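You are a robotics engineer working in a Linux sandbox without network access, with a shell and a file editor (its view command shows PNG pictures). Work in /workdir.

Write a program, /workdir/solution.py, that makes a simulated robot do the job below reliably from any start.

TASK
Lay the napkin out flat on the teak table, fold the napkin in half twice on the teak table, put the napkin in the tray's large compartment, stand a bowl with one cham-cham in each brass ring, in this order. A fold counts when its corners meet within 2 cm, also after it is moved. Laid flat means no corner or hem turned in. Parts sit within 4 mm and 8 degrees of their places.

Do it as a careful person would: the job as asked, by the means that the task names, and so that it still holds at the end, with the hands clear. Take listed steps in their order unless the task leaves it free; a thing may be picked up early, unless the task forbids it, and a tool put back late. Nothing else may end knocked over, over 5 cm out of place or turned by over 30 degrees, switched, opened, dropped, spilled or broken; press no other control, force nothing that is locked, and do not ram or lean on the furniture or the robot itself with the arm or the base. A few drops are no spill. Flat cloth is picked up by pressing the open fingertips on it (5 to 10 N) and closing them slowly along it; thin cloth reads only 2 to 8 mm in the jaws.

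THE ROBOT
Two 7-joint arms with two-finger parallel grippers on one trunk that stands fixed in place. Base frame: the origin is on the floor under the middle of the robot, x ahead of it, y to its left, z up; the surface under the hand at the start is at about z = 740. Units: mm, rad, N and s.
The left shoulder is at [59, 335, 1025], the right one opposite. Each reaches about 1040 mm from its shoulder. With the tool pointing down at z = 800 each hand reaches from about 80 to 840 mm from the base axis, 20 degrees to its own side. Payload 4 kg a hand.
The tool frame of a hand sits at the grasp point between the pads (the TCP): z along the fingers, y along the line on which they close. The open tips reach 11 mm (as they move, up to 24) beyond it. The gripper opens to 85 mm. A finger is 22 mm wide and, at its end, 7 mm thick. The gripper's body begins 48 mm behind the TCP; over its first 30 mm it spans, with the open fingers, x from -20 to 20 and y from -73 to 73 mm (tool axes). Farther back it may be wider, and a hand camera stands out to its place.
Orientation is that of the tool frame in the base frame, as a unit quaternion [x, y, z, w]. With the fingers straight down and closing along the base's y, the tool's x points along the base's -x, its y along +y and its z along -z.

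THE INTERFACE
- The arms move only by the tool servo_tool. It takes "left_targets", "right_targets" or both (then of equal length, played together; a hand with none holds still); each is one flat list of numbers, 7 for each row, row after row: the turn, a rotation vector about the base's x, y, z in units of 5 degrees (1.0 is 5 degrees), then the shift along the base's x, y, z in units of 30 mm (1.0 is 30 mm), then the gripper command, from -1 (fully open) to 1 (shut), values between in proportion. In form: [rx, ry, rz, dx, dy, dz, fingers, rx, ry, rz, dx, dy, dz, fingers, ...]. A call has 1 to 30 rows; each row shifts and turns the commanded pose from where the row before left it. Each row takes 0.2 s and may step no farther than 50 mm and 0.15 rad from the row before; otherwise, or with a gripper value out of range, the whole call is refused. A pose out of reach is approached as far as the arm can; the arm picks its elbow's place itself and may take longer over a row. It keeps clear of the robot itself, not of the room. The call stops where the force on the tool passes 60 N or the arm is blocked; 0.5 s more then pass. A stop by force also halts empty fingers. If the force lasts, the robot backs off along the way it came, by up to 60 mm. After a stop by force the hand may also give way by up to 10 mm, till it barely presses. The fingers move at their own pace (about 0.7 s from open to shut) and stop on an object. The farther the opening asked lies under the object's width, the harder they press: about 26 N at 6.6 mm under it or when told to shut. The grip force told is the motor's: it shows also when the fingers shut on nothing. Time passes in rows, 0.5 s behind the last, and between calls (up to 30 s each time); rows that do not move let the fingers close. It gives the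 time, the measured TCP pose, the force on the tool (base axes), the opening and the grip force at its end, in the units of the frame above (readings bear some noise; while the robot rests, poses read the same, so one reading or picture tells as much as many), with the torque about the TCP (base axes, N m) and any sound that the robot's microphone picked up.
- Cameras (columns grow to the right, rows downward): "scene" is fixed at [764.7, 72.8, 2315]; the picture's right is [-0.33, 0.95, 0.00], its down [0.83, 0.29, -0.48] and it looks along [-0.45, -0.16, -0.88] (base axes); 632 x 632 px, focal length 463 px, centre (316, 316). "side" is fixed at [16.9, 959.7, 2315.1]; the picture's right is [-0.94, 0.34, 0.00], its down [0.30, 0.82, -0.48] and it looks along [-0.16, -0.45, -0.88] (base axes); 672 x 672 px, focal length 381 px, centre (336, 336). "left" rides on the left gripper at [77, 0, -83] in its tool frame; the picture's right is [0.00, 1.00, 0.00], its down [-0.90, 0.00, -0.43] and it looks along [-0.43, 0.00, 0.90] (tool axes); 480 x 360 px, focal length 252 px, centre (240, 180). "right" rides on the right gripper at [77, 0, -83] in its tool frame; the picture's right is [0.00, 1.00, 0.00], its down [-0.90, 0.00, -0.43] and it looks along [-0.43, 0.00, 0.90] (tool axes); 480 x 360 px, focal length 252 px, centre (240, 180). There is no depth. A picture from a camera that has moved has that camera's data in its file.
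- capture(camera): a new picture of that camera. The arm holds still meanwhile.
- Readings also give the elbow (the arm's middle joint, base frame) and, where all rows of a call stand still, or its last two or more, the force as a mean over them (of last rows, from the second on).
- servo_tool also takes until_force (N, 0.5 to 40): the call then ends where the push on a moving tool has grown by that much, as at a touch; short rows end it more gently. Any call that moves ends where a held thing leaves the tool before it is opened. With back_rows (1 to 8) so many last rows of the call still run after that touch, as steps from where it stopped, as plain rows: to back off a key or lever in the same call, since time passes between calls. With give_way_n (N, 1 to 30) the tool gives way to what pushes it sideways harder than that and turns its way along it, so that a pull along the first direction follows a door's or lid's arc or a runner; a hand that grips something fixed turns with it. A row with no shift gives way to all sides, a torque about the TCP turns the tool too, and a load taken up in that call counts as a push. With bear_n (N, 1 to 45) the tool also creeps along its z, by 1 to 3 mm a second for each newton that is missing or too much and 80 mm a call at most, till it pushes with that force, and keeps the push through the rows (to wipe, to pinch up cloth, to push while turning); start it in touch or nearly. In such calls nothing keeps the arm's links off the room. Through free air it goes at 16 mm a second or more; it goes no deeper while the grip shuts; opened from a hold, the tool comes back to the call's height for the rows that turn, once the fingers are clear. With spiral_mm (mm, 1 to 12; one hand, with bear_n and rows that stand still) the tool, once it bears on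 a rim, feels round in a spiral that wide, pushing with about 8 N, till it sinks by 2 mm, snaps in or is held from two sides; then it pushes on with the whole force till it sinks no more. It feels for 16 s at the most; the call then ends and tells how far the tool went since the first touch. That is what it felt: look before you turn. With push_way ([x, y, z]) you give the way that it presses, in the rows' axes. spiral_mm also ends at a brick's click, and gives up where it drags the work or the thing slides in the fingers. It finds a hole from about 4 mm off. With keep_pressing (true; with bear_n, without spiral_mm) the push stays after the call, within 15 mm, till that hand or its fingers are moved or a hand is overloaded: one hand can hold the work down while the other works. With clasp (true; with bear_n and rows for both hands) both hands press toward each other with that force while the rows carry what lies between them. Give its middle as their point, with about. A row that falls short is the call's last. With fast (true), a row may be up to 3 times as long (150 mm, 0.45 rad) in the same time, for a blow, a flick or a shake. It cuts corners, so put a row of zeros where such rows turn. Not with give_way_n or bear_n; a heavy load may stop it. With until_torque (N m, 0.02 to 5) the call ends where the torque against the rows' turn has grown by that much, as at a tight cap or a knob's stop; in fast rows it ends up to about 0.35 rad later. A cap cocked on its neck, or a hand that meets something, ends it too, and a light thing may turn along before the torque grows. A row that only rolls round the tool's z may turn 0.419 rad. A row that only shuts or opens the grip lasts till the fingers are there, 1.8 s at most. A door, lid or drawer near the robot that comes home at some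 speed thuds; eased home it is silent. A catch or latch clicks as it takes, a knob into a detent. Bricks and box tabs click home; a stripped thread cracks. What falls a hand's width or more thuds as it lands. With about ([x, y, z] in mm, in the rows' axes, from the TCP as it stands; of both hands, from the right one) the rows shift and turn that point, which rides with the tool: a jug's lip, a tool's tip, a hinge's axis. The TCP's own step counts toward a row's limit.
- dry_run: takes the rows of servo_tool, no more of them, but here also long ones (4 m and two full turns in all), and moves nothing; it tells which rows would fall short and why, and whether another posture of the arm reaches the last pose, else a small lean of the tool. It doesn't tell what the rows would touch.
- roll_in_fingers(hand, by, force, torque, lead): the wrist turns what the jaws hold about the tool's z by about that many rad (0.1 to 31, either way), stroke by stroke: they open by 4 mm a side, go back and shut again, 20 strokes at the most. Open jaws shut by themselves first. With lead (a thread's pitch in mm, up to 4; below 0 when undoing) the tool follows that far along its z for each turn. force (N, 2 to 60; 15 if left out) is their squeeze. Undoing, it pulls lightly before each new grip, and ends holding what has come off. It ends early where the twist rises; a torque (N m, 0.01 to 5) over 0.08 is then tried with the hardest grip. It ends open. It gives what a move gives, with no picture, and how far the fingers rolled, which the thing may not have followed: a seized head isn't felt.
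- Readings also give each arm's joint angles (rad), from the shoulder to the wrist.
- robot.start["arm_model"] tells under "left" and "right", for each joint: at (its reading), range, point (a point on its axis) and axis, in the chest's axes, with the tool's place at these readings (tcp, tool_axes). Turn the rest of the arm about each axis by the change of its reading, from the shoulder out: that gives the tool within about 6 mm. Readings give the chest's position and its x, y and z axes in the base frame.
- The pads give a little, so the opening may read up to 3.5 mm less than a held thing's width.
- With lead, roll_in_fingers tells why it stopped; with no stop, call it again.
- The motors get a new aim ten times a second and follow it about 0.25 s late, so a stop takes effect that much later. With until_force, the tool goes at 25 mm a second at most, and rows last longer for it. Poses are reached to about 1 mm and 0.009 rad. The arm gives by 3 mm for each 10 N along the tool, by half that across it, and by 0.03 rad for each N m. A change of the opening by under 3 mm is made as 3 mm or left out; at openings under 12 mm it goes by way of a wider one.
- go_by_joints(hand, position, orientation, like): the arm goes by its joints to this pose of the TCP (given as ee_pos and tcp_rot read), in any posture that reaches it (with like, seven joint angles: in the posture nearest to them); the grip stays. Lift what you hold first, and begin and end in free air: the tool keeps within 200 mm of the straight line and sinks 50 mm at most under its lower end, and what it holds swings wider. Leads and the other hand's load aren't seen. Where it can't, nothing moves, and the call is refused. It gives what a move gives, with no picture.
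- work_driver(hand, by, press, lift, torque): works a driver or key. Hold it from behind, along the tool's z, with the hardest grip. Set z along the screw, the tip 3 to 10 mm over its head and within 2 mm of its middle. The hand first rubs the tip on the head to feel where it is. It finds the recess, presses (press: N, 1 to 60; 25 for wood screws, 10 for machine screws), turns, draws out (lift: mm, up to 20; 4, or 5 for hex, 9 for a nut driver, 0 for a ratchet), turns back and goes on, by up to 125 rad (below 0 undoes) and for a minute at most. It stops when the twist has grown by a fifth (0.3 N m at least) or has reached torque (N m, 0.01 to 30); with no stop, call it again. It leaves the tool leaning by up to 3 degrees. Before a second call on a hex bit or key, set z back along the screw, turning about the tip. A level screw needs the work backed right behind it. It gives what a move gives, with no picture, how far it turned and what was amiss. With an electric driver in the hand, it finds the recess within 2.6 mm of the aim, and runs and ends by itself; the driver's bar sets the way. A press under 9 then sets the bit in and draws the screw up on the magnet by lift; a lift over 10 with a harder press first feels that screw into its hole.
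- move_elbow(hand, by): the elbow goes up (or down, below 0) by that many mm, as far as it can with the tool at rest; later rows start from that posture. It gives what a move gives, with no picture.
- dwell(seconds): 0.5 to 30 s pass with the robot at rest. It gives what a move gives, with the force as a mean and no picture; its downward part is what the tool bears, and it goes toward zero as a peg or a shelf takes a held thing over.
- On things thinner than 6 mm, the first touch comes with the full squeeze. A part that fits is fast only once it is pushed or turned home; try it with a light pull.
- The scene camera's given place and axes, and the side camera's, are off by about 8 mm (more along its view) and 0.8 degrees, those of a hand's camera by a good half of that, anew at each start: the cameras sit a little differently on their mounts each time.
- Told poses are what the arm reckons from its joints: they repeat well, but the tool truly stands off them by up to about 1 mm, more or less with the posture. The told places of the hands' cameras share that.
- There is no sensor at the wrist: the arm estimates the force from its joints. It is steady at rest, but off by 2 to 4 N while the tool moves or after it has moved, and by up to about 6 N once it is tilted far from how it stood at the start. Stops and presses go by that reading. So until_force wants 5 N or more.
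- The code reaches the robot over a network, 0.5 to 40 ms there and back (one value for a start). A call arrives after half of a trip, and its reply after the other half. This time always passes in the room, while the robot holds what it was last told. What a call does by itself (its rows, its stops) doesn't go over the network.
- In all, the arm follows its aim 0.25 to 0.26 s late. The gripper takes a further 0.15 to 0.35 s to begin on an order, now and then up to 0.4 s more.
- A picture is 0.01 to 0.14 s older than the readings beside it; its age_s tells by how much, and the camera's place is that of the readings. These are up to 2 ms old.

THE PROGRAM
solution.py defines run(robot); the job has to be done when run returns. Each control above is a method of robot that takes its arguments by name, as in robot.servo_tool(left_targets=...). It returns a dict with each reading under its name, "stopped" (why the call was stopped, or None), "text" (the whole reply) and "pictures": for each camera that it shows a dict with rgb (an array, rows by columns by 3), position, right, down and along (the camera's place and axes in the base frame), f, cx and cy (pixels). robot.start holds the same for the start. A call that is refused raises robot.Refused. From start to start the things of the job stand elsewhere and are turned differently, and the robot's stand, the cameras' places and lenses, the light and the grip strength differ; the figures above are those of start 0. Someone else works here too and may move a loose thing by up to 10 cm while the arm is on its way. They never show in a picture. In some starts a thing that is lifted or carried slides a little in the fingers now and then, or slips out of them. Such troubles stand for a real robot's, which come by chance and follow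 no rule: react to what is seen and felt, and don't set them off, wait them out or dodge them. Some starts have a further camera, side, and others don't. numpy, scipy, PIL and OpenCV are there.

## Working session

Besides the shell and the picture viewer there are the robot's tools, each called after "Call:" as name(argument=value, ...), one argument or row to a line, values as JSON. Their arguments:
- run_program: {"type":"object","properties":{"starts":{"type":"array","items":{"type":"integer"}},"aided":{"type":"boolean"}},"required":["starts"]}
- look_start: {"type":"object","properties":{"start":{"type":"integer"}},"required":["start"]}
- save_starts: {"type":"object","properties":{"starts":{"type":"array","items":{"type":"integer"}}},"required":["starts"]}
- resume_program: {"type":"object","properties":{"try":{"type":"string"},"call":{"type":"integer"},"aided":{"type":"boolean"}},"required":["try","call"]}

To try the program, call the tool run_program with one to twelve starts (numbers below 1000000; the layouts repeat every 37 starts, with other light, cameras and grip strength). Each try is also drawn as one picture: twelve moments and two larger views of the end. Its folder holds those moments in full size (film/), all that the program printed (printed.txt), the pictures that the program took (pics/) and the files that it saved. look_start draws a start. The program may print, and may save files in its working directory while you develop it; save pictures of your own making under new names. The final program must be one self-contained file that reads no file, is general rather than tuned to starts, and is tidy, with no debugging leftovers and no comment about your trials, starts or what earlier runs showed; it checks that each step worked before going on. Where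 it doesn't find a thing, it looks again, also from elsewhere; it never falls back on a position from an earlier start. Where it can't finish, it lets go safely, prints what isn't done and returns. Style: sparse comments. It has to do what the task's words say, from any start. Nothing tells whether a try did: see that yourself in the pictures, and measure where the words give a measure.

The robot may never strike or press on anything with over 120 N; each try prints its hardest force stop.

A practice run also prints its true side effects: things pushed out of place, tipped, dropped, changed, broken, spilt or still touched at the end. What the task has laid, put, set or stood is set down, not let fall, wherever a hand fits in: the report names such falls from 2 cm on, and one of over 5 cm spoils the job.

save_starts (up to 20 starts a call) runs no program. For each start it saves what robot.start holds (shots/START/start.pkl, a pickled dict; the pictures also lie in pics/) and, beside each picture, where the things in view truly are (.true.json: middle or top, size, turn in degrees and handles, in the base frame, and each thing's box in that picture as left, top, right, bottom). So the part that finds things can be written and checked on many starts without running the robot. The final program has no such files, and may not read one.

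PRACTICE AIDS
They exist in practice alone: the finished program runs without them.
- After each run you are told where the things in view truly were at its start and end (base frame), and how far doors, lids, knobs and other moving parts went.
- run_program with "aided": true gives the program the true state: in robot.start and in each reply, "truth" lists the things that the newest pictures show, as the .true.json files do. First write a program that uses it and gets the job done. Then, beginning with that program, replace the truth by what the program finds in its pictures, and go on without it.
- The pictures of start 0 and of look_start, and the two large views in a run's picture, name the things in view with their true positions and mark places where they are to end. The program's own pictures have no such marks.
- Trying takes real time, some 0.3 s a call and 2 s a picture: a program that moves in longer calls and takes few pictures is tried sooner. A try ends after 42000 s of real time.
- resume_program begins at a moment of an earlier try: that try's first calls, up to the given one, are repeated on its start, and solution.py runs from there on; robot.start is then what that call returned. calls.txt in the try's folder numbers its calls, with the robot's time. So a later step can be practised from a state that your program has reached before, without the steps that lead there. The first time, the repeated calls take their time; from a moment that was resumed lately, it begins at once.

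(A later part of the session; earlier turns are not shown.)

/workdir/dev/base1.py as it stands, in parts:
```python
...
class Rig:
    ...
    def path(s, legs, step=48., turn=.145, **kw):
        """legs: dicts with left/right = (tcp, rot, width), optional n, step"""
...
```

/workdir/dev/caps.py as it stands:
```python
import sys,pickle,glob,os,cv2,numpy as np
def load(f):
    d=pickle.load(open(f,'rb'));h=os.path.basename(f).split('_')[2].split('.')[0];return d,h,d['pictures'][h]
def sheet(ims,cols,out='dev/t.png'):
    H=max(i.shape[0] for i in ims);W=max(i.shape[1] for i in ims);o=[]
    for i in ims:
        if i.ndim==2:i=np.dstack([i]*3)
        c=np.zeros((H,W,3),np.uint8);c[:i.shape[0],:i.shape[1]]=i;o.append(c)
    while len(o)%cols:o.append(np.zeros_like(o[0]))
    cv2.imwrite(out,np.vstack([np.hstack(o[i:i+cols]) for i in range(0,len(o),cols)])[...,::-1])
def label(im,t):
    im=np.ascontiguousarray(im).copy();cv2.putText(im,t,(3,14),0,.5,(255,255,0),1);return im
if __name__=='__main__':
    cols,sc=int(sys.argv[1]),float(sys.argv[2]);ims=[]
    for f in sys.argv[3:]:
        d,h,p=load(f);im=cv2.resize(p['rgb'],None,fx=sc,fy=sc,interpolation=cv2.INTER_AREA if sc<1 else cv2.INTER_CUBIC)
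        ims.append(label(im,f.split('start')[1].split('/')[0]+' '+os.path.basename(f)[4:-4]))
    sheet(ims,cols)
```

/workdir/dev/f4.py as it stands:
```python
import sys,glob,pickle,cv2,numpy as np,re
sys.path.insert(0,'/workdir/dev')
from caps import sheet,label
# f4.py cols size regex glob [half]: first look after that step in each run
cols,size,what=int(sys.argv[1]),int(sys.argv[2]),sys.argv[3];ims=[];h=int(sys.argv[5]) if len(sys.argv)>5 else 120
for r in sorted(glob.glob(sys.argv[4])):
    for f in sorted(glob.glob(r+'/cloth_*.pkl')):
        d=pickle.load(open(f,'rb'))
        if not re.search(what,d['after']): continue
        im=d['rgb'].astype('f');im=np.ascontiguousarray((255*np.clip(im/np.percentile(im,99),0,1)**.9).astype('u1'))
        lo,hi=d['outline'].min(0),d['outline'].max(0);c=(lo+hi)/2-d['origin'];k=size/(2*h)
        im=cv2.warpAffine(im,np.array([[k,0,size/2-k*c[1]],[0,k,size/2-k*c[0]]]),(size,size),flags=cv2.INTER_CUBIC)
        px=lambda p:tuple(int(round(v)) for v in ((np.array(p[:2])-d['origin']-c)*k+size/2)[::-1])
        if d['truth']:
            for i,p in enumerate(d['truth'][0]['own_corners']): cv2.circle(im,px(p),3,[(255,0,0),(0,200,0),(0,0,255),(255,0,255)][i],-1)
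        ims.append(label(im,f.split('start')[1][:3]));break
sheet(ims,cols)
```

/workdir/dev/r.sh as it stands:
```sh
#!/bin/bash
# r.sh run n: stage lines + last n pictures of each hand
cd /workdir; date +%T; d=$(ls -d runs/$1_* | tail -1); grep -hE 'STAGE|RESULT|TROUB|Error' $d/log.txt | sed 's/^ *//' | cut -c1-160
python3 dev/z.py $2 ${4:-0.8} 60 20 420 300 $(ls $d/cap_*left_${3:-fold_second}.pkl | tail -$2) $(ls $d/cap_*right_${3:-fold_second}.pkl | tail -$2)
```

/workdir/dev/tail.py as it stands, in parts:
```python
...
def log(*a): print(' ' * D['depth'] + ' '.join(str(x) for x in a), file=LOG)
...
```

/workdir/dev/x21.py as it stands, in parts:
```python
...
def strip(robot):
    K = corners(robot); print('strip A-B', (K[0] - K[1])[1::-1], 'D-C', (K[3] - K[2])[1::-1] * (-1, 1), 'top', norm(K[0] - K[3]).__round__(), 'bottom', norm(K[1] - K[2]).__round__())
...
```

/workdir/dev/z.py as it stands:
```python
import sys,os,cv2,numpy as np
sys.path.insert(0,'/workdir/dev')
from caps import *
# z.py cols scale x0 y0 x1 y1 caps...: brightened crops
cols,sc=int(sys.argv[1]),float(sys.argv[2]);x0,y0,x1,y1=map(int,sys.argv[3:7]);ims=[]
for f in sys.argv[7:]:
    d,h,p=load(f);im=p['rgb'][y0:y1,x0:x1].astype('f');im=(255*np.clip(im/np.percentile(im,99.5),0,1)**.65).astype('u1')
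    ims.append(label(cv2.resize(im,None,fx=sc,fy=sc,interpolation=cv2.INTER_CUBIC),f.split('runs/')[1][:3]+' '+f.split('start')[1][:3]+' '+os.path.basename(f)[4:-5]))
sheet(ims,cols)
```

Call:
resume_program(
  try="095_start788",
  call=69,
  aided=true,
)

```text
start 788: the program ran to its end; ended at 177 s after 38 calls; force stops 0; side effects: none; picture: runs/100_start788/film.png
truly, at the start (base frame, mm): napkin middle [628.0, -114.0, 765.0], its own corners [[734.0, -132.0, 741.0], [714.0, -39.0, 741.0], [588.0, -22.0, 742.0], [547.0, -219.0, 741.0]], 29% lying open; teak table top [683.0, -92.0, 740.0], turned 90.0 degrees; tray's large compartment top [634.0, -400.0, 744.0], turned 90.0 degrees; steel katori bowl middle [517.0, 344.0, 754.0], turned -40.0 degrees; coconut cham-cham middle [727.0, 205.0, 755.0], turned -154.0 degrees; steel katori bowl middle [482.0, 144.0, 754.0], turned -150.0 degrees; coconut cham-cham middle [751.0, 156.0, 755.0], turned -154.0 degrees; sweets plate middle [739.0, 181.0, 748.0], turned 116.0 degrees; teal tray middle [583.0, -400.0, 749.0], turned -90.0 degrees; large brass crown middle [605.0, 505.0, 747.0], turned -90.0 degrees; chrome bezel middle [715.0, 472.0, 743.0], turned -90.0 degrees
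truly, at the end (base frame, mm): napkin middle [640.0, -168.0, 743.0], its own corners [[581.0, -79.0, 741.0], [574.0, -89.0, 741.0], [566.0, -88.0, 741.0], [573.0, -108.0, 751.0]], 28% lying open; teak table top [683.0, -92.0, 740.0], turned 90.0 degrees; tray's large compartment top [634.0, -400.0, 744.0], turned 90.0 degrees; steel katori bowl middle [517.0, 344.0, 754.0], turned -40.0 degrees; coconut cham-cham middle [727.0, 205.0, 755.0], turned -154.0 degrees; steel katori bowl middle [482.0, 144.0, 754.0], turned -150.0 degrees; coconut cham-cham middle [751.0, 156.0, 755.0], turned -154.0 degrees; teal tray middle [583.0, -400.0, 749.0], turned -90.0 degrees; sweets plate middle [739.0, 181.0, 748.0], turned 116.0 degrees
```

```bash
cd /workdir; dev/r.sh 100 3 fold_second 1
```

```text
03:42:29
STAGE before max 88  A [-13 -75] B [  4 -71] D [-6 13] z [5 6 1 1] C [719 -92] w [30.4, 29.9]
STAGE ploughed max 32  A [ -9 -18] B [8 0] D [-6 11] z [13  2  1  1] C [720 -91] w [85.2, 84.8]
STAGE ploughed max 31  A [ -6 -18] B [8 0] D [-6 11] z [12  2  1  1] C [717 -90] w [85.2, 85.2]
STAGE ploughed max 31  A [ -3 -18] B [8 0] D [-5 11] z [11  2  1  1] C [714 -91] w [85.2, 85.2]
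RESULT align max 32  A [  0 -19] B [8 1] D [-6 10] z [11  1  1  1] short [10 25] rect [167 168] v 86
```

View /workdir/dev/t.png

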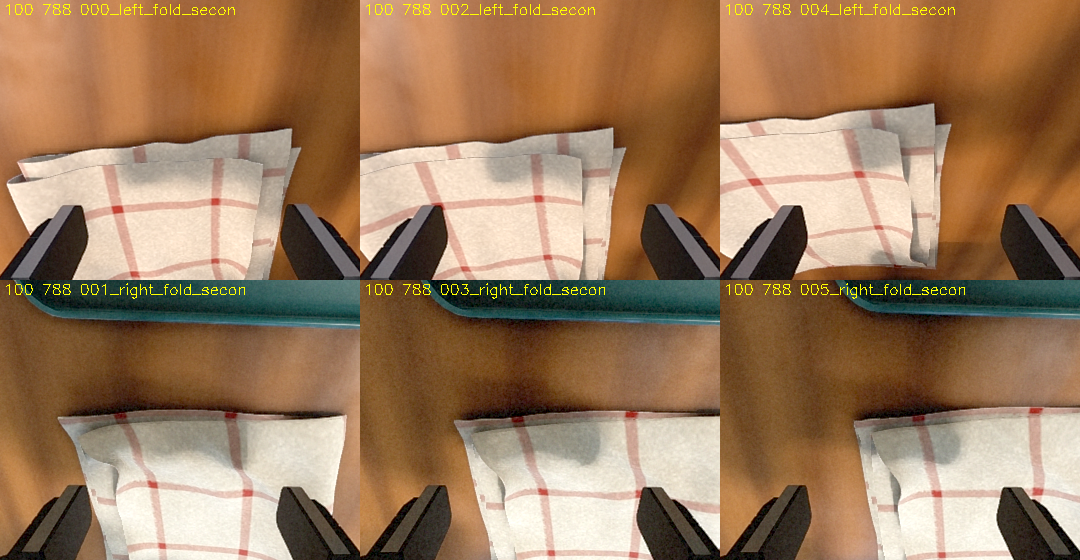

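```bash
cd /workdir; for s in 799 800; do awk '/> fold_first/{f=1} f' runs/095_start$s/log.txt | grep -vE 'cap_' | cut -c1-170 | head -19 | grep -vE 'cloth \[|look_at'; done; python3 dev/f4.py 5 300 fold_first 'runs/095_*' 180
```

```text
> fold_first
 #118 servo 228.3 l [ 468.1 -143.7  860.4] F[1.2 0.6 1.1] w46.5/0.0 r [ 750.3 -136.3  860.6] F[-0.1 -0.2  2.8] w46.5/0.1  
 > centred left [ 473.1 -146.7  744.1  182.9   14.     0.7   46. ]
 = [ 473.  -144.7  744.1  182.9   14.     0.7   46. ]
 > centred right [ 755.8 -132.5  744.1 -177.1   14.     0.7   46. ]
 = [ 755.9 -134.5  744.1 -177.1   14.     0.7   46. ]
 > pinch {'left': array([ 473. , -144.7,  744.1,  182.9,   14. ,    0.7,   46. ]), 'right': array([ 755.9, -134.5,  744.1, -177.1,   14. ,    0.7,   46. ])}
  #121 servo 229.8 l [ 467.6 -145.4  791.2] F[-0.4  1.8  0.1] w46.5/0.0 r [ 750.7 -135.1  791.5] F[ 0.  -0.1  0.2] w46.5/0.0  
  #122 servo 231.4 l [ 468.1 -145.   764.5] F[1.9 1.9 3. ] w46.5/0.0 r [ 751.3 -135.   764.6] F[-1.7  1.1  4.6] w46.5/0.5  
  #123 servo 245.3 l [ 468.5 -145.3  766.6] F[1.4 1.6 6.2] w1.5/33.1 r [ 750.3 -134.   767. ] F[-2.4  0.7  6.1] w2.0/32.1  
  #124 servo 246.2 l [ 467.5 -144.5  771. ] F[2. 2. 1.] w1.5/33.3 r [ 750.3 -135.3  772.2] F[-3.2  1.   1.1] w2.0/31.6  
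  #125 servo 247.2 l [ 467.3 -145.   788.2] F[3.1 1.9 0.8] w1.5/33.2 r [ 750.1 -134.9  789.1] F[-1.9  1.3  0.4] w2.0/32.1  
 #126 servo 253.7 l [ 477.4 -214.   812.9] F[1.2 2.3 2.3] w1.5/33.2 r [ 759.6 -230.4  813.5] F[-2.2  1.2  1.7] w2.0/31.8  
 #127 servo 255.4 l [ 476.8 -264.8  780.7] F[1.7 1.8 1.3] w1.5/32.9 r [ 760.  -281.1  781.4] F[-2.3  1.2  1.1] w2.0/31.7  
 #128 servo 257.8 l [ 476.8 -306.9  831.3] F[0.9 1.3 0.5] w23.5/0.0 r [ 759.5 -324.6  831.7] F[1.  1.8 0.1] w24.0/0.2  
 #129 servo 261.8 l [ 477.  -280.3  817.8] F[ 0.8 -0.1  0.9] w0.0/28.4 r [ 759.5 -297.7  818.2] F[-0.6  0.4  1.6] w0.0/27.9  
 #130 servo 262.7 l [ 476.8 -280.4  861.9] F[2.2 0.7 0.2] w0.0/28.0 r [ 760.  -297.4  862.3] F[-0.1  0.1  0.8] w0.0/28.5  
 #131 servo 266.5 l [624.2 -55.7 984.5] F[0.  1.3 0.7] w84.8/0.1 r [ 624.3 -369.5  985.3] F[-0.1  0.   2.8] w85.2/0.0  
> fold_first
 #36 servo 70.9 l [715.3 185.8 861. ] F[0.7 0.7 1.9] w46.0/0.0 r [430.  180.1 860.5] F[-0.7  1.   1.4] w46.8/0.1  
 > centred right [ 435.   183.4  743.9 -180.3   12.9   -0.1   46. ]
 = [ 435.   186.1  743.9 -180.3   12.9   -0.1   46. ]
 > centred left [720.3 181.7 743.9 179.7  12.9  -0.1  46. ]
 = [720.4 186.  743.9 179.7  12.9  -0.1  46. ]
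 > pinch {'right': array([ 435. ,  186.1,  743.9, -180.3,   12.9,   -0.1,   46. ]), 'left': array([720.4, 186. , 743.9, 179.7,  12.9,  -0.1,  46. ])}
  #39 servo 72.4 l [715.3 186.4 790.8] F[0.1 0.8 0.5] w46.0/0.1 r [430.2 185.5 790.5] F[-0.8  1.9  0.4] w46.8/0.1  
  #40 servo 73.9 l [716.2 186.1 764.4] F[0.9 0.1 2. ] w46.0/0.0 r [430.9 186.2 764.5] F[-1.   1.6  4.5] w46.8/0.4  
  #41 servo 84.3 l [716.  184.9 766.6] F[0.7 1.  4.5] w1.6/40.1 r [430.4 186.8 767.3] F[-0.4  0.7  4.4] w1.6/39.4  
  #42 servo 85.2 l [715.5 185.8 771.1] F[0.3 0.7 0.3] w1.6/39.6 r [429.7 186.5 772.2] F[-1.3  2.2 -0.6] w1.6/39.3  
  #43 servo 86.1 l [715.1 185.4 788.3] F[-0.1 -0.3  0.4] w1.6/39.4 r [429.9 186.9 789.2] F[0.7 1.5 1.3] w1.6/39.1  
 #44 servo 92.7 l [714.5 147.6 826.9] F[0.7 1.1 0.9] w1.6/39.8 r [428.5 135.9 828.4] F[-0.5  1.   1.4] w1.6/39.4  
 #45 servo 94.6 l [714.1  86.4 781.3] F[0.  1.  0.6] w1.6/39.3 r [428.3  75.1 781.5] F[1.5 1.2 0.5] w1.6/39.1  
 #46 servo 97.0 l [713.9  42.9 831.1] F[1.8 0.  0.6] w23.6/0.2 r [428.1  32.3 831.4] F[0.2 1.9 1.1] w23.6/0.0  
 #47 servo 97.9 l [713.3  43.6 863.5] F[0.5 0.6 1.9] w23.6/0.0 r [428.1  31.7 863.5] F[0.2 1.6 2.3] w23.6/0.1  
 #48 servo 101.6 l [576.9 297.  985.8] F[ 0.4 -0.4  1.1] w85.2/0.0 r [576.5 -16.1 985.6] F[-1.3  2.1  0.5] w85.2/0.0  
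```

View /workdir/dev/t.png

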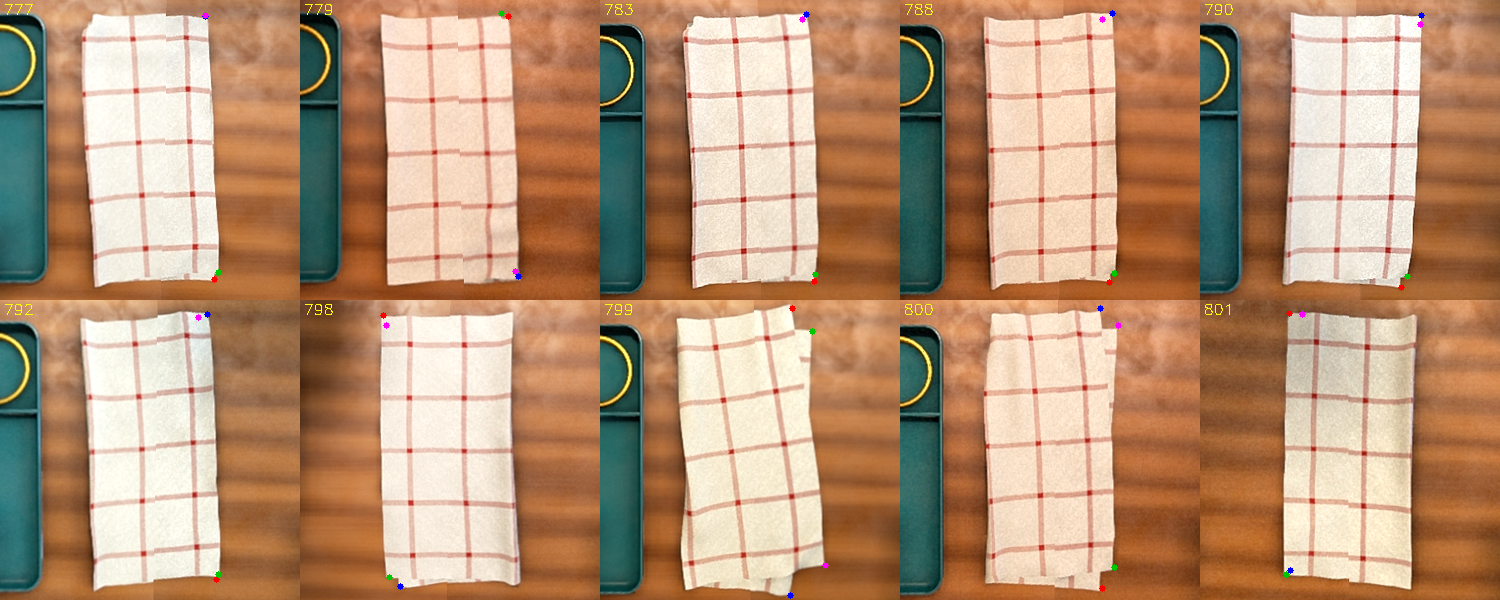

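```bash
cd /workdir; python3 - <<'E'
import glob,re,numpy as np
for f in sorted(glob.glob('runs/09[5]_*/log.txt')+glob.glob('runs/089_*/log.txt')+glob.glob('runs/085_*/log.txt')):
    t=open(f).read()
    for m in re.finditer(r'> fold_first\n(.*?)RESULT strip(.*?)\n',t,re.S):
        b=m[1]; ts=[float(x) for x in re.findall(r'servo ([\d.]+) ',b)]
        lean=re.search(r'centred \w+ \[([^\]]*)\]',b)[1].split()[4]
        ws=re.findall(r' w([\d.]+)/',b)[8:10]
        sh=re.findall(r'shear (-?\d+)',t[:m.start()+200])
        print(f[5:8],f.split('start')[1][:3],'lean',lean,'close %.0f'%(ts[3]-ts[2]),ws,'shear',sh[-1:] ,re.sub(' +',' ',m[2])[:75])
E
for s in 780 797 777 779 799; do echo == $s; grep -E '> spread|> toss|> pull_apart|= cloth|= TRUE \[\[' runs/095_start$s/log.txt | sed -E 's/^ *//; s/> spread \{.*\} */> spread /; s/quad.*\]\] \[\(/ /; s/\[[-0-9, ]*\], //g; s/= TRUE \[\[.*\]\]/T/; s/= cloth \[[^]]*\]//' | tr '\n' ' ' | sed 's/> /\n> /g' | cut -c1-190 | head -12; echo; done
```

```text
085 703 lean 6.7 close 11 ['2.1', '2.1'] shear []  near top-bottom [-11. 4. 1.] far [-14. 4. 2.] len 312 315 rect [160. 327.]
085 704 lean 13. close 5 ['2.0', '2.0'] shear []  near top-bottom [7. 3. 1.] far [ 6. 12. 0.] len 313 315 rect [161. 325.] s
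085 705 lean 0. close 10 ['2.0', '2.0'] shear []  near top-bottom [11. 14. 0.] far [6. 3. 7.] len 309 315 rect [160. 324.] s
085 706 lean 0. close 9 ['6.3', '2.0'] shear []  near top-bottom [ 1. 18. 0.] far [-4. 1. 0.] len 308 314 rect [161. 327.] 
085 707 lean 0. close 3 ['2.1', '2.1'] shear []  near top-bottom [-5. 13. 0.] far [-7. 7. 2.] len 313 315 rect [159. 322.] 
085 709 lean 5.9 close 9 ['6.0', '2.0'] shear []  near top-bottom [ -4. -12. 1.] far [-13. -2. 2.] len 309 317 rect [159. 32
085 710 lean 0. close 4 ['2.0', '2.0'] shear []  near top-bottom [-4. 14. 0.] far [-6. 0. 0.] len 312 315 rect [175. 328.] 
085 713 lean 0. close 15 ['2.1', '2.1'] shear []  near top-bottom [-3. 16. 0.] far [-4. 5. 0.] len 316 317 rect [160. 326.] 
085 716 lean 12.8 close 14 ['2.1', '2.1'] shear []  near top-bottom [-11. 4. 0.] far [-11. 5. 0.] len 314 314 rect [157. 328.]
085 725 lean 14. close 14 ['2.0', '6.7'] shear []  near top-bottom [24. 9. 1.] far [ 23. -20. -9.] len 312 314 rect [164. 336
085 726 lean 13. close 10 ['2.1', '1.6'] shear []  near top-bottom [-3. 6. 0.] far [-9. 0. 1.] len 311 317 rect [159. 328.] s
089 740 lean 5.6 close 4 ['2.1', '2.1'] shear []  near top-bottom [3. 8. 0.] far [ 4. 13. 0.] len 316 316 rect [158. 327.] s
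089 742 lean 0.6 close 9 ['1.9', '1.9'] shear []  near top-bottom [13. 17. 0.] far [ 9. 4. -2.] len 309 314 rect [162. 327.]
089 743 lean 0. close 9 ['2.1', '2.1'] shear []  near top-bottom [-7. 10. 0.] far [-9. 6. 0.] len 314 316 rect [161. 323.] 
089 744 lean 0.1 close 9 ['6.5', '2.0'] shear []  near top-bottom [-1. 13. 0.] far [-3. 1. 2.] len 313 316 rect [154. 326.] 
089 746 lean 6.6 close 5 ['2.1', '2.1'] shear []  near top-bottom [-6. 2. 1.] far [-10. 1. 0.] len 313 317 rect [158. 330.] 
089 747 lean 0. close 4 ['2.0', '2.0'] shear []  near top-bottom [-4. 14. 0.] far [-7. -1. 1.] len 313 316 rect [159. 326.]
089 750 lean 0. close 9 ['2.1', '2.1'] shear []  near top-bottom [16. 15. 0.] far [11. 3. 4.] len 308 314 rect [159. 330.] 
089 753 lean 12.2 close 10 ['2.1', '1.6'] shear []  near top-bottom [-7. 12. 0.] far [-10. 8. 0.] len 314 317 rect [157. 330.]
089 761 lean 0. close 5 ['2.0', '2.0'] shear []  near top-bottom [13. 16. 0.] far [ 9. 17. 3.] len 306 310 rect [157. 332.]
089 762 lean 14. close 9 ['6.8', '6.1'] shear []  near top-bottom [ -6. -33. 0.] far [-5. 14. -1.] len 314 316 rect [166. 32
089 770 lean 12.7 close 10 ['6.0', '5.5'] shear []  near top-bottom [-11. 3. 1.] far [-14. 2. 2.] len 313 316 rect [154. 332.]
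095 777 lean 7.3 close 15 ['2.1', '2.1'] shear ['-1']  crease True u 1 B-A [0 1 1] C-D [ 5 -9 1] len 307 317 rect [157 327] skew 
095 779 lean 0.5 close 4 ['2.0', '2.0'] shear ['-3']  crease True u 1 B-A [9 4 0] C-D [-4 -6 12] len 306 317 rect [160 326] skew
095 783 lean 5.6 close 9 ['6.7', '8.3'] shear ['-13']  crease True u 1 B-A [ 5 -6 1] C-D [ 1 -9 1] len 312 315 rect [155 325] ske
095 788 lean 12.6 close 10 ['2.0', '2.0'] shear ['-20']  crease False u 1 B-A [11 -7 0] C-D [ 6 -11 0] len 312 316 rect [157 330] s
095 790 lean 12.8 close 14 ['1.9', '1.9'] shear ['-12']  crease False u 1 B-A [ 1 -10 1] C-D [ 8 -13 0] len 313 317 rect [169 328] 
095 792 lean 0. close 6 ['2.1', '2.1'] shear ['-17']  crease False u 1 B-A [11 -3 0] C-D [ 2 -6 1] len 312 316 rect [158 330] sk
095 798 lean 0. close 9 ['2.1', '2.1'] shear ['13']  crease False u -1 B-A [ 4 -13 0] C-D [ 14 -11 -2] len 315 313 rect [164 32
095 799 lean 14. close 14 ['1.5', '2.0'] shear ['-6']  crease True u 1 B-A [-24 -28 6] C-D [ 42 -36 0] len 311 317 rect [172 349]
095 800 lean 12.9 close 10 ['1.6', '1.6'] shear ['-9']  crease False u 1 B-A [-21 -21 0] C-D [ 15 -25 0] len 311 316 rect [158 337
095 801 lean 0. close 5 ['2.0', '2.0'] shear ['4']  crease True u -1 B-A [15 -1 0] C-D [5 5 1] len 313 307 rect [157 329] skew
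== 780
 area 0.276 True flat False rect [191.3 230.7]  0.91, 0.67), (0.67, -0.1), (0.96, 0.11), (0.61, 0.22), (0.77, 0.27), (0.98, 0.56), (0.7, 0.38), (0.72, 0.25)] T 0.26 819.0 meet [108, 87, 217,
> pull_apart {'left': array([382.6, 197.2, 741.4, 126. ,   0. ,   0. ,   0. ]), 'right': array([ 296.2,   25.3,  741.4, -210.7,    0. ,    0. ,    0. ])} {'left': array([377.1, 135. , 741.4,
> spread 0 1  area 0.926 True flat False rect [307.6 316.6]  0.98, 0.84), (0.97, 0.73), (0.64, 0.2), (0.52, 0.46), (0.91, 0.55)] T 0.88 756.0 meet [265, 234, 303, 307, 411, 367] 
> spread 0 1  area 0.899 True flat False rect [307.1 315.8]  0.92, 0.81), (0.96, 0.75), (0.65, 0.22), (0.45, 0.01)] T 0.85 764.0 meet [290, 168, 280, 306, 332, 392] 
> spread -90 1  area 0.895 True flat False rect [314.9 315.9]  0.97, 0.86), (0.54, 0.12), (0.49, 0.28), (0.64, 0.44), (0.92, 0.85)] T 0.85 756.0 meet [268, 155, 290, 311, 343, 367] 
> spread 0 1  area 0.961 True flat False rect [318.7 320.7]  0.96, 0.84), (0.42, 0.23), (0.46, 0.27), (0.88, 0.17), (0.97, 0.86)] T 0.91 765.0 meet [300, 231, 307, 315, 397, 416] 
> spread 0 1  area 0.978 True flat False rect [319.  322.1]  0.99, 0.84), (0.38, 0.25), (0.43, 0.26), (0.82, 0.35), (0.97, 0.87)] T 0.92 756.0 meet [301, 230, 311, 316, 396, 419] 
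> spread 90 1  area 0.970 True flat False rect [314.  319.7]  0.96, 0.8), (0.86, 0.64), (0.48, 0.28), (0.62, 0.3)] T 0.92 759.0 meet [297, 225, 305, 308, 386, 414] 
> spread -90 1  area 0.930 True flat False rect [315.2 317. ]  0.84, 0.82), (0.56, 0.16), (0.51, 0.21), (0.56, -0.19), (0.92, 0.84)] T 0.88 764.0 meet [269, 185, 267, 312, 343, 376] 
> spread 0 1  area 0.986 True flat False rect [318. 320.]  0.97, 0.84), (0.4, 0.28), (0.44, 0.25), (0.67, 0.38), (0.97, 0.86)] T 0.92 756.0 meet [301, 228, 310, 316, 393, 419] 
> spread 0 1 right  area 0.987 True flat False rect [317.7 321.3]  0.96, 0.84), (0.44, 0.27), (0.43, 0.24), (0.73, 0.42), (0.98, 0.84)] T 0.93 756.0 meet [302, 230, 309, 316, 394, 421] 
> spread 0 1 right  area 0.990 True flat False rect [318.  321.2]  0.98, 0.84), (0.45, 0.25), (0.44, 0.26), (0.89, 0.45), (0.92, 0.85)] T 0.93 756.0 meet [302, 233, 309, 315, 396, 419] 

== 797
 area 0.283 True flat False rect [194.4 236. ]  0.8, 0.01), (-0.18, 0.52), (0.94, 0.87), (0.9, 0.29), (0.31, 0.45), (0.58, 0.49), (0.97, 0.46), (0.91, 0.28), (0.55, 0.07), (0.66, 0.37)] T 0.
> pull_apart {'left': array([391.1,   8.4, 741.4, 231.2,   0. ,   0. ,   0. ]), 'right': array([ 337.2, -164.1,  741.4, -205.8,    0. ,    0. ,    0. ])} {'left': array([367.4,  20.8, 741.4,
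> pull_apart {'left': array([411.4,  29.8, 741.4, 142.4,   0. ,   0. ,   0. ]), 'right': array([ 325.9, -226. ,  741.4, -231.6,    0. ,    0. ,    0. ])} {'left': array([390.3,  20.8, 741.4,
> spread 0 1  area 0.997 True flat False rect [316.2 321.8]  0.98, 0.86), (0.99, 0.74), (0.37, 0.16), (0.48, 0.36), (0.96, 0.82)] T 0.93 754.0 meet [296, 269, 316, 316, 441, 403] 
> spread 0 1 left  area 1.043 True flat False rect [320.8 322.4]  0.91, 0.85), (0.99, 0.76), (0.39, 0.35), (0.98, 0.85)] T 1.0 746.0 meet [295, 298, 314, 314, 448, 415] 
> spread 0 1 left  area 1.038 True flat False rect [320.2 320.8]  0.9, 0.87), (1.0, 0.76), (0.47, 0.28), (0.97, 0.83)] T 0.98 747.0 meet [298, 298, 310, 316, 448, 415] 
> spread 90 1  area 1.039 True flat False rect [317.1 322.6]  0.86, 0.85), (0.93, 0.75), (0.97, 0.81), (0.3, 0.17), (0.56, 0.33)] T 0.98 747.0 meet [298, 297, 310, 312, 443, 417] 
> spread -90 1  area 1.031 True flat False rect [316.6 322.2]  0.96, 0.85), (0.98, 0.76), (0.48, 0.43), (0.81, 0.81)] T 0.98 752.0 meet [295, 291, 311, 314, 439, 417] 
> spread 0 1 left  area 1.052 True flat False rect [320.9 321.3]  0.87, 0.84), (0.99, 0.76), (0.35, 0.25), (0.56, 0.25), (0.93, 0.8)] T 0.98 747.0 meet [300, 299, 314, 317, 446, 424] 
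> spread 0 1 left  area 1.050 True flat False rect [319.4 322.5]  0.9, 0.86), (0.97, 0.74), (0.37, 0.21), (0.46, 0.29), (0.98, 0.82)] T 0.99 746.0 meet [300, 300, 316, 318, 449, 423] 
> spread 0 1 left  area 1.053 True flat False rect [321.  321.7]  0.91, 0.86), (0.98, 0.76), (0.36, 0.21), (0.54, 0.26), (0.97, 0.83)] T 1.0 747.0 meet [300, 302, 315, 316, 449, 422] 

== 777
 area 0.286 True flat False rect [191.5 229.1]  0.89, 0.85), (0.81, 0.26), (0.91, 0.03), (0.94, 0.51), (0.59, 0.51)] T 0.28 812.0 meet [107, 90, 222, 183, 190, 206] 
> pull_apart {'left': array([507.2,  47. , 741.4, 115.2,   0. ,   0. ,   0. ]), 'right': array([ 405. , -122.8,  741.4, -208.8,    0. ,    0. ,    0. ])} {'left': array([501.7,  88.8, 741.4,
> spread 0 1  area 0.949 True flat False rect [314.3 314.6]  0.7, 0.56), (0.99, 0.72), (0.9, 0.82), (0.91, 0.78)] T 0.92 760.0 meet [307, 305, 305, 282, 440, 407] 
> spread 0 1  area 0.946 True flat False rect [313.3 317.7]  0.59, 0.49), (0.92, 0.76), (0.9, 0.82), (0.98, 0.81)] T 0.91 754.0 meet [305, 309, 307, 272, 443, 400] 
> spread 90 1  area 0.977 True flat False rect [318.4 321.8]  0.93, 0.83), (0.86, 0.41), (0.97, 0.77), (0.87, 0.85)] T 0.94 755.0 meet [309, 312, 315, 280, 444, 415] 
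> spread 0 1  area 1.002 True flat False rect [317.6 320.7]  0.89, 0.8), (0.95, 0.44), (0.93, 0.81), (0.94, 0.86)] T 0.96 756.0 meet [316, 316, 317, 284, 445, 426] 
> spread 0 1  area 1.003 True flat False rect [318.  319.6]  0.99, 0.82), (0.96, 0.46), (0.41, 0.06), (0.96, 0.8), (0.93, 0.84)] T 0.97 756.0 meet [316, 317, 317, 287, 448, 426] 
> spread -90 1  area 1.017 True flat True rect [315.9 318.3]  0.91, 0.81), (0.98, 0.73), (0.88, 0.73), (0.75, 0.76)] T 0.98 751.0 meet [309, 311, 314, 307, 442, 437]  area 0.510 True flat Fa

== 779
 area 0.256 True flat False rect [152.7 225.6]  0.9, 0.86), (0.62, 0.13), (0.66, 0.43), (0.93, 0.32), (0.78, 0.22), (0.95, 0.35), (0.69, 0.27), (0.14, 0.18)] T 0.25 816.0 meet [98, 55, 205, 
> pull_apart {'left': array([528.2, -40.7, 741.4, 175. ,   0. ,   0. ,   0. ]), 'right': array([ 454.2, -206.6,  741.4, -195.3,    0. ,    0. ,    0. ])} {'left': array([515. , -12.9, 741.4,
> spread 0 1  area 0.853 True flat False rect [305. 305.]  0.91, 0.64), (0.97, 0.75), (0.53, 0.35), (0.68, 0.14)] T 0.8 767.0 meet [261, 244, 259, 293, 427, 310] 
> spread -90 1  area 0.811 True flat False rect [301.5 317.4]  0.98, 0.87), (0.65, 0.22), (0.84, 0.64), (0.44, 0.35)] T 0.77 769.0 meet [266, 255, 281, 261, 415, 333] 
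> spread 0 1  area 0.978 True flat False rect [321.  324.3]  0.98, 0.86), (0.87, 0.75), (0.92, 0.78), (0.6, 0.58)] T 0.92 763.0 meet [314, 309, 297, 286, 447, 404] 
> spread -90 1  area 0.932 True flat False rect [310.4 318.8]  0.92, 0.86), (0.7, 0.33), (0.4, -0.32), (0.61, 0.17), (0.83, 0.85)] T 0.89 769.0 meet [314, 299, 242, 280, 428, 369] 
> spread 0 1  area 1.046 True flat True rect [318.3 323.1]  0.92, 0.87), (0.96, 0.73), (0.89, 0.8), (0.86, 0.84)] T 1.0 750.0 meet [315, 314, 308, 308, 445, 436]  area 0.521 True flat False 

== 799
 area 0.255 True flat False rect [164.1 227.6]  0.95, 0.6), (0.58, 0.2), (0.44, 0.33), (0.6, 0.25), (0.92, 0.33), (0.77, 0.11), (0.93, 0.28), (0.72, 0.29), (0.19, 0.03)] T 0.24 818.0 meet [1
> pull_apart {'left': array([675. , -20.5, 741.4, 174.9,   0. ,   0. ,   0. ]), 'right': array([ 589.3, -176.5,  741.4, -203.9,    0. ,    0. ,    0. ])} {'left': array([662.7, -16. , 741.4,
> spread 0 1  area 0.904 True flat False rect [299. 317.]  0.86, 0.84), (0.97, 0.79), (0.85, 0.81), (0.74, 0.1)] T 0.86 768.0 meet [311, 262, 296, 300, 414, 413] 
> spread 0 1  area 1.006 True flat False rect [317.2 320.5]  0.88, 0.84), (0.99, 0.78), (0.65, 0.34), (0.36, 0.39), (0.93, 0.83)] T 0.96 751.0 meet [254, 266, 313, 311, 442, 357] 
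> spread 90 1  area 0.987 True flat False rect [317.6 319.5]  0.67, 0.51), (0.85, 0.65), (0.96, 0.81), (0.4, 0.46)] T 0.94 753.0 meet [271, 265, 290, 307, 432, 366] 
> spread 90 -1  area 1.014 True flat False rect [316. 322.]  0.83, 0.86), (0.92, 0.75), (0.91, 0.72), (0.85, 0.51)] T 0.97 756.0 meet [307, 314, 302, 290, 424, 433] 
> spread 0 1  area 1.030 True flat True rect [319.3 319.7]  0.97, 0.85), (0.94, 0.75), (0.92, 0.75), (0.9, 0.83)] T 0.98 753.0 meet [310, 318, 304, 302, 435, 437]  area 0.549 True flat False
```

```bash
cd /workdir; grep -n "lean" dev/p4_065.py dev/p4_071.py dev/p4_076.py | grep -i "630\|along" | head; python3 - <<'E'
import sys,glob,pickle,cv2,numpy as np
sys.path.insert(0,'/workdir/dev')
from caps import sheet,label
ims=[]
for s,ks in ((780,(2,3,5,7,9,11)),(797,(4,5,6,7,9,11)),(777,(2,3,4,5,6,7))):
    for k in ks:
        try: d=pickle.load(open(f'runs/095_start{s}/cloth_{k:02d}.pkl','rb'))
        except: continue
        im=d['rgb'].astype('f');im=np.ascontiguousarray((255*np.clip(im/np.percentile(im,99),0,1)**.9).astype('u1'))
        lo,hi=d['outline'].min(0),d['outline'].max(0);c=(lo+hi)/2-d['origin'];size=256;kk=size/360
        im=cv2.warpAffine(im,np.array([[kk,0,size/2-kk*c[1]],[0,kk,size/2-kk*c[0]]]),(size,size),flags=cv2.INTER_AREA)
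        px=lambda p:tuple(int(round(v)) for v in ((np.array(p[:2])-d['origin']-c)*kk+size/2)[::-1])
        for i,p in enumerate(d['truth'][0]['own_corners']): cv2.circle(im,px(p),3,[(255,0,0),(0,200,0),(0,0,255),(255,0,255)][i],-1)
        ims.append(label(im,f'{s} {k} '+d['after'][6:]+' z'+','.join(str(int(p[2]-740)) for p in d['truth'][0]['own_corners'])))
sheet(ims,6)
E
```

```text
(no output)
```

View /workdir/dev/t.png

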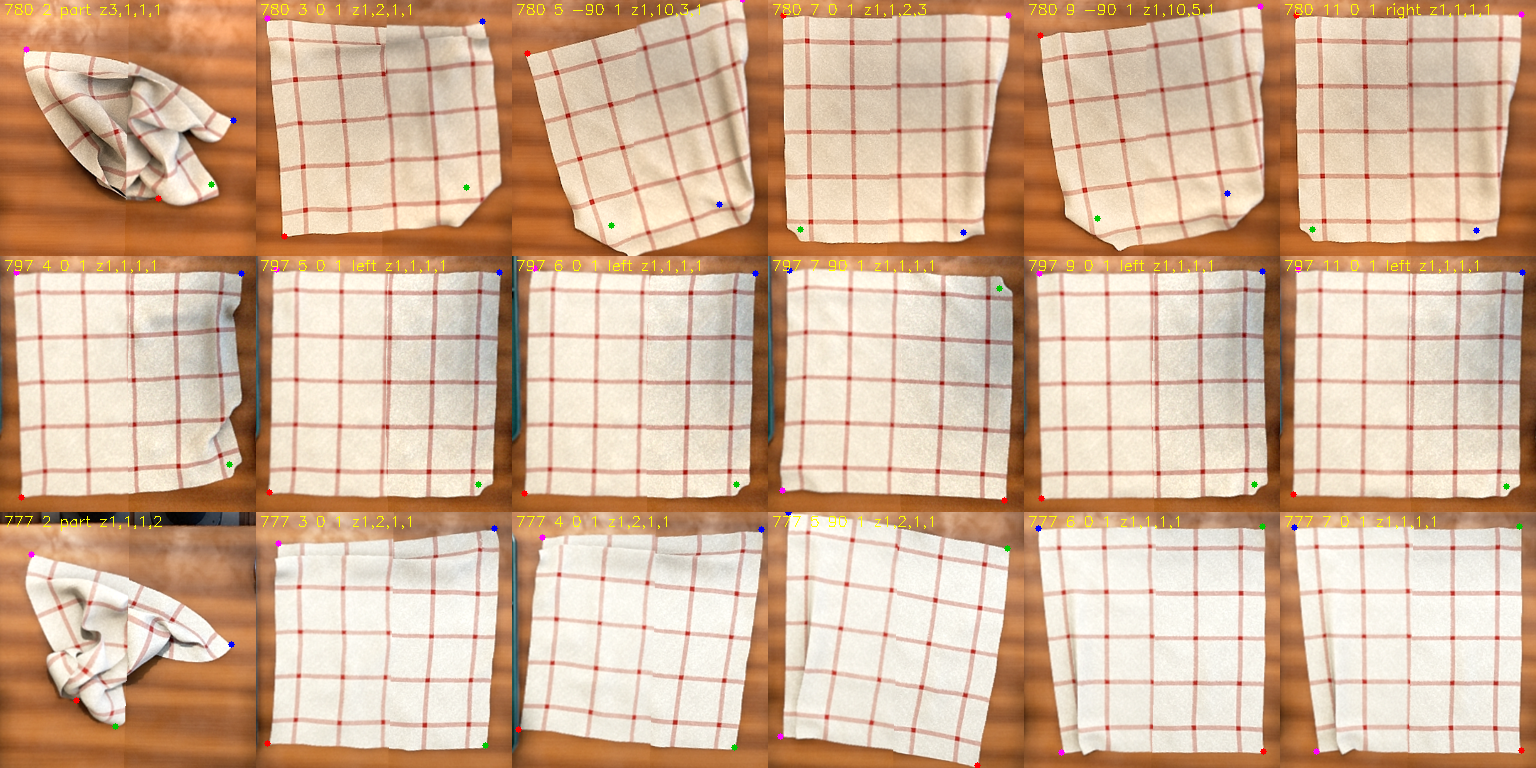

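```bash
cd /workdir; python3 - <<'E'
import glob,re,collections
n=collections.Counter()
for f in sorted(glob.glob('runs/0[6-9]*/log.txt')):
    t=open(f).read()
    if int(f[5:8]) not in (65,71,76,85,89,95): continue
    t=t.split('> fold_first')[0]; done='> fold_first' in open(f).read()
    seq=re.findall(r'> spread \{.*?\} (-?\d+) ?(-?\d)? ?(\w*)\n.*?= cloth [^\n]*?area ([\d.]+) \w+ flat (\w+)',t,re.S)
    n[len(seq) if done else 'never']+=1
    if any(s[2] for s in seq) or not done or len(seq)>4: print(f[5:8],f.split('start')[1][:3],done,' '.join(f"{s[0]}{'f' if s[1]=='-1' else ''}{s[2][:1].upper()}:{s[3][:4]}{'*' if s[4]=='True' else ''}" for s in seq))
print(n)
E
```

```text
065 593 True -90:0.97 0:1.00 -90:0.82 0:1.03 0L:1.03*
065 598 True 0:1.03 0L:1.05*
065 601 True -90:0.79 0:1.00 0R:1.03*
065 612 True 0:0.97 -90:0.95 0:1.04 0R:1.04 0R:1.05*
065 626 False 
071 634 True 0:0.32 0:0.90 -90:0.94 0:1.01 0R:1.02*
071 639 False 0:0.91 90:0.77 0:0.88 90:0.85 0:1.02 0:1.03
071 648 False 0:0.93 -90:0.84 0:1.03 0R:1.03 0R:1.03 -90:1.02
071 651 False 0:0.91 -90:0.97 0:1.01 0:0.99 -90:0.98
076 668 True -90:0.98 0R:0.99 -90:0.97 0:1.03*
076 669 True 0:0.40 -90:0.36 0:0.38 -90:0.86 0:1.01 0:1.02 90:0.98 0R:1.03*
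089 763 False 0:1.00 0:1.04 0L:0.99 90:1.00 -90:1.00 0:1.02 0L:1.03 0L:1.03 90:0.98 -90:1.02
095 777 True 0:0.94 0:0.94 90:0.97 0:1.00 0:1.00 -90:1.01*
095 779 True 0:0.85 -90:0.81 0:0.97 -90:0.93 0:1.04*
095 780 False 0:0.92 0:0.89 -90:0.89 0:0.96 0:0.97 90:0.97 -90:0.93 0:0.98 0R:0.98 0R:0.99
095 790 True 0:1.01 0L:1.03*
095 797 False 0:0.99 0L:1.04 0L:1.03 90:1.03 -90:1.03 0L:1.05 0L:1.05 0L:1.05
095 799 True 0:0.90 0:1.00 90:0.98 90f:1.01 0:1.03*
Counter({1: 32, 2: 17, 3: 7, 'never': 7, 5: 5, 4: 2, 8: 1, 6: 1})
```

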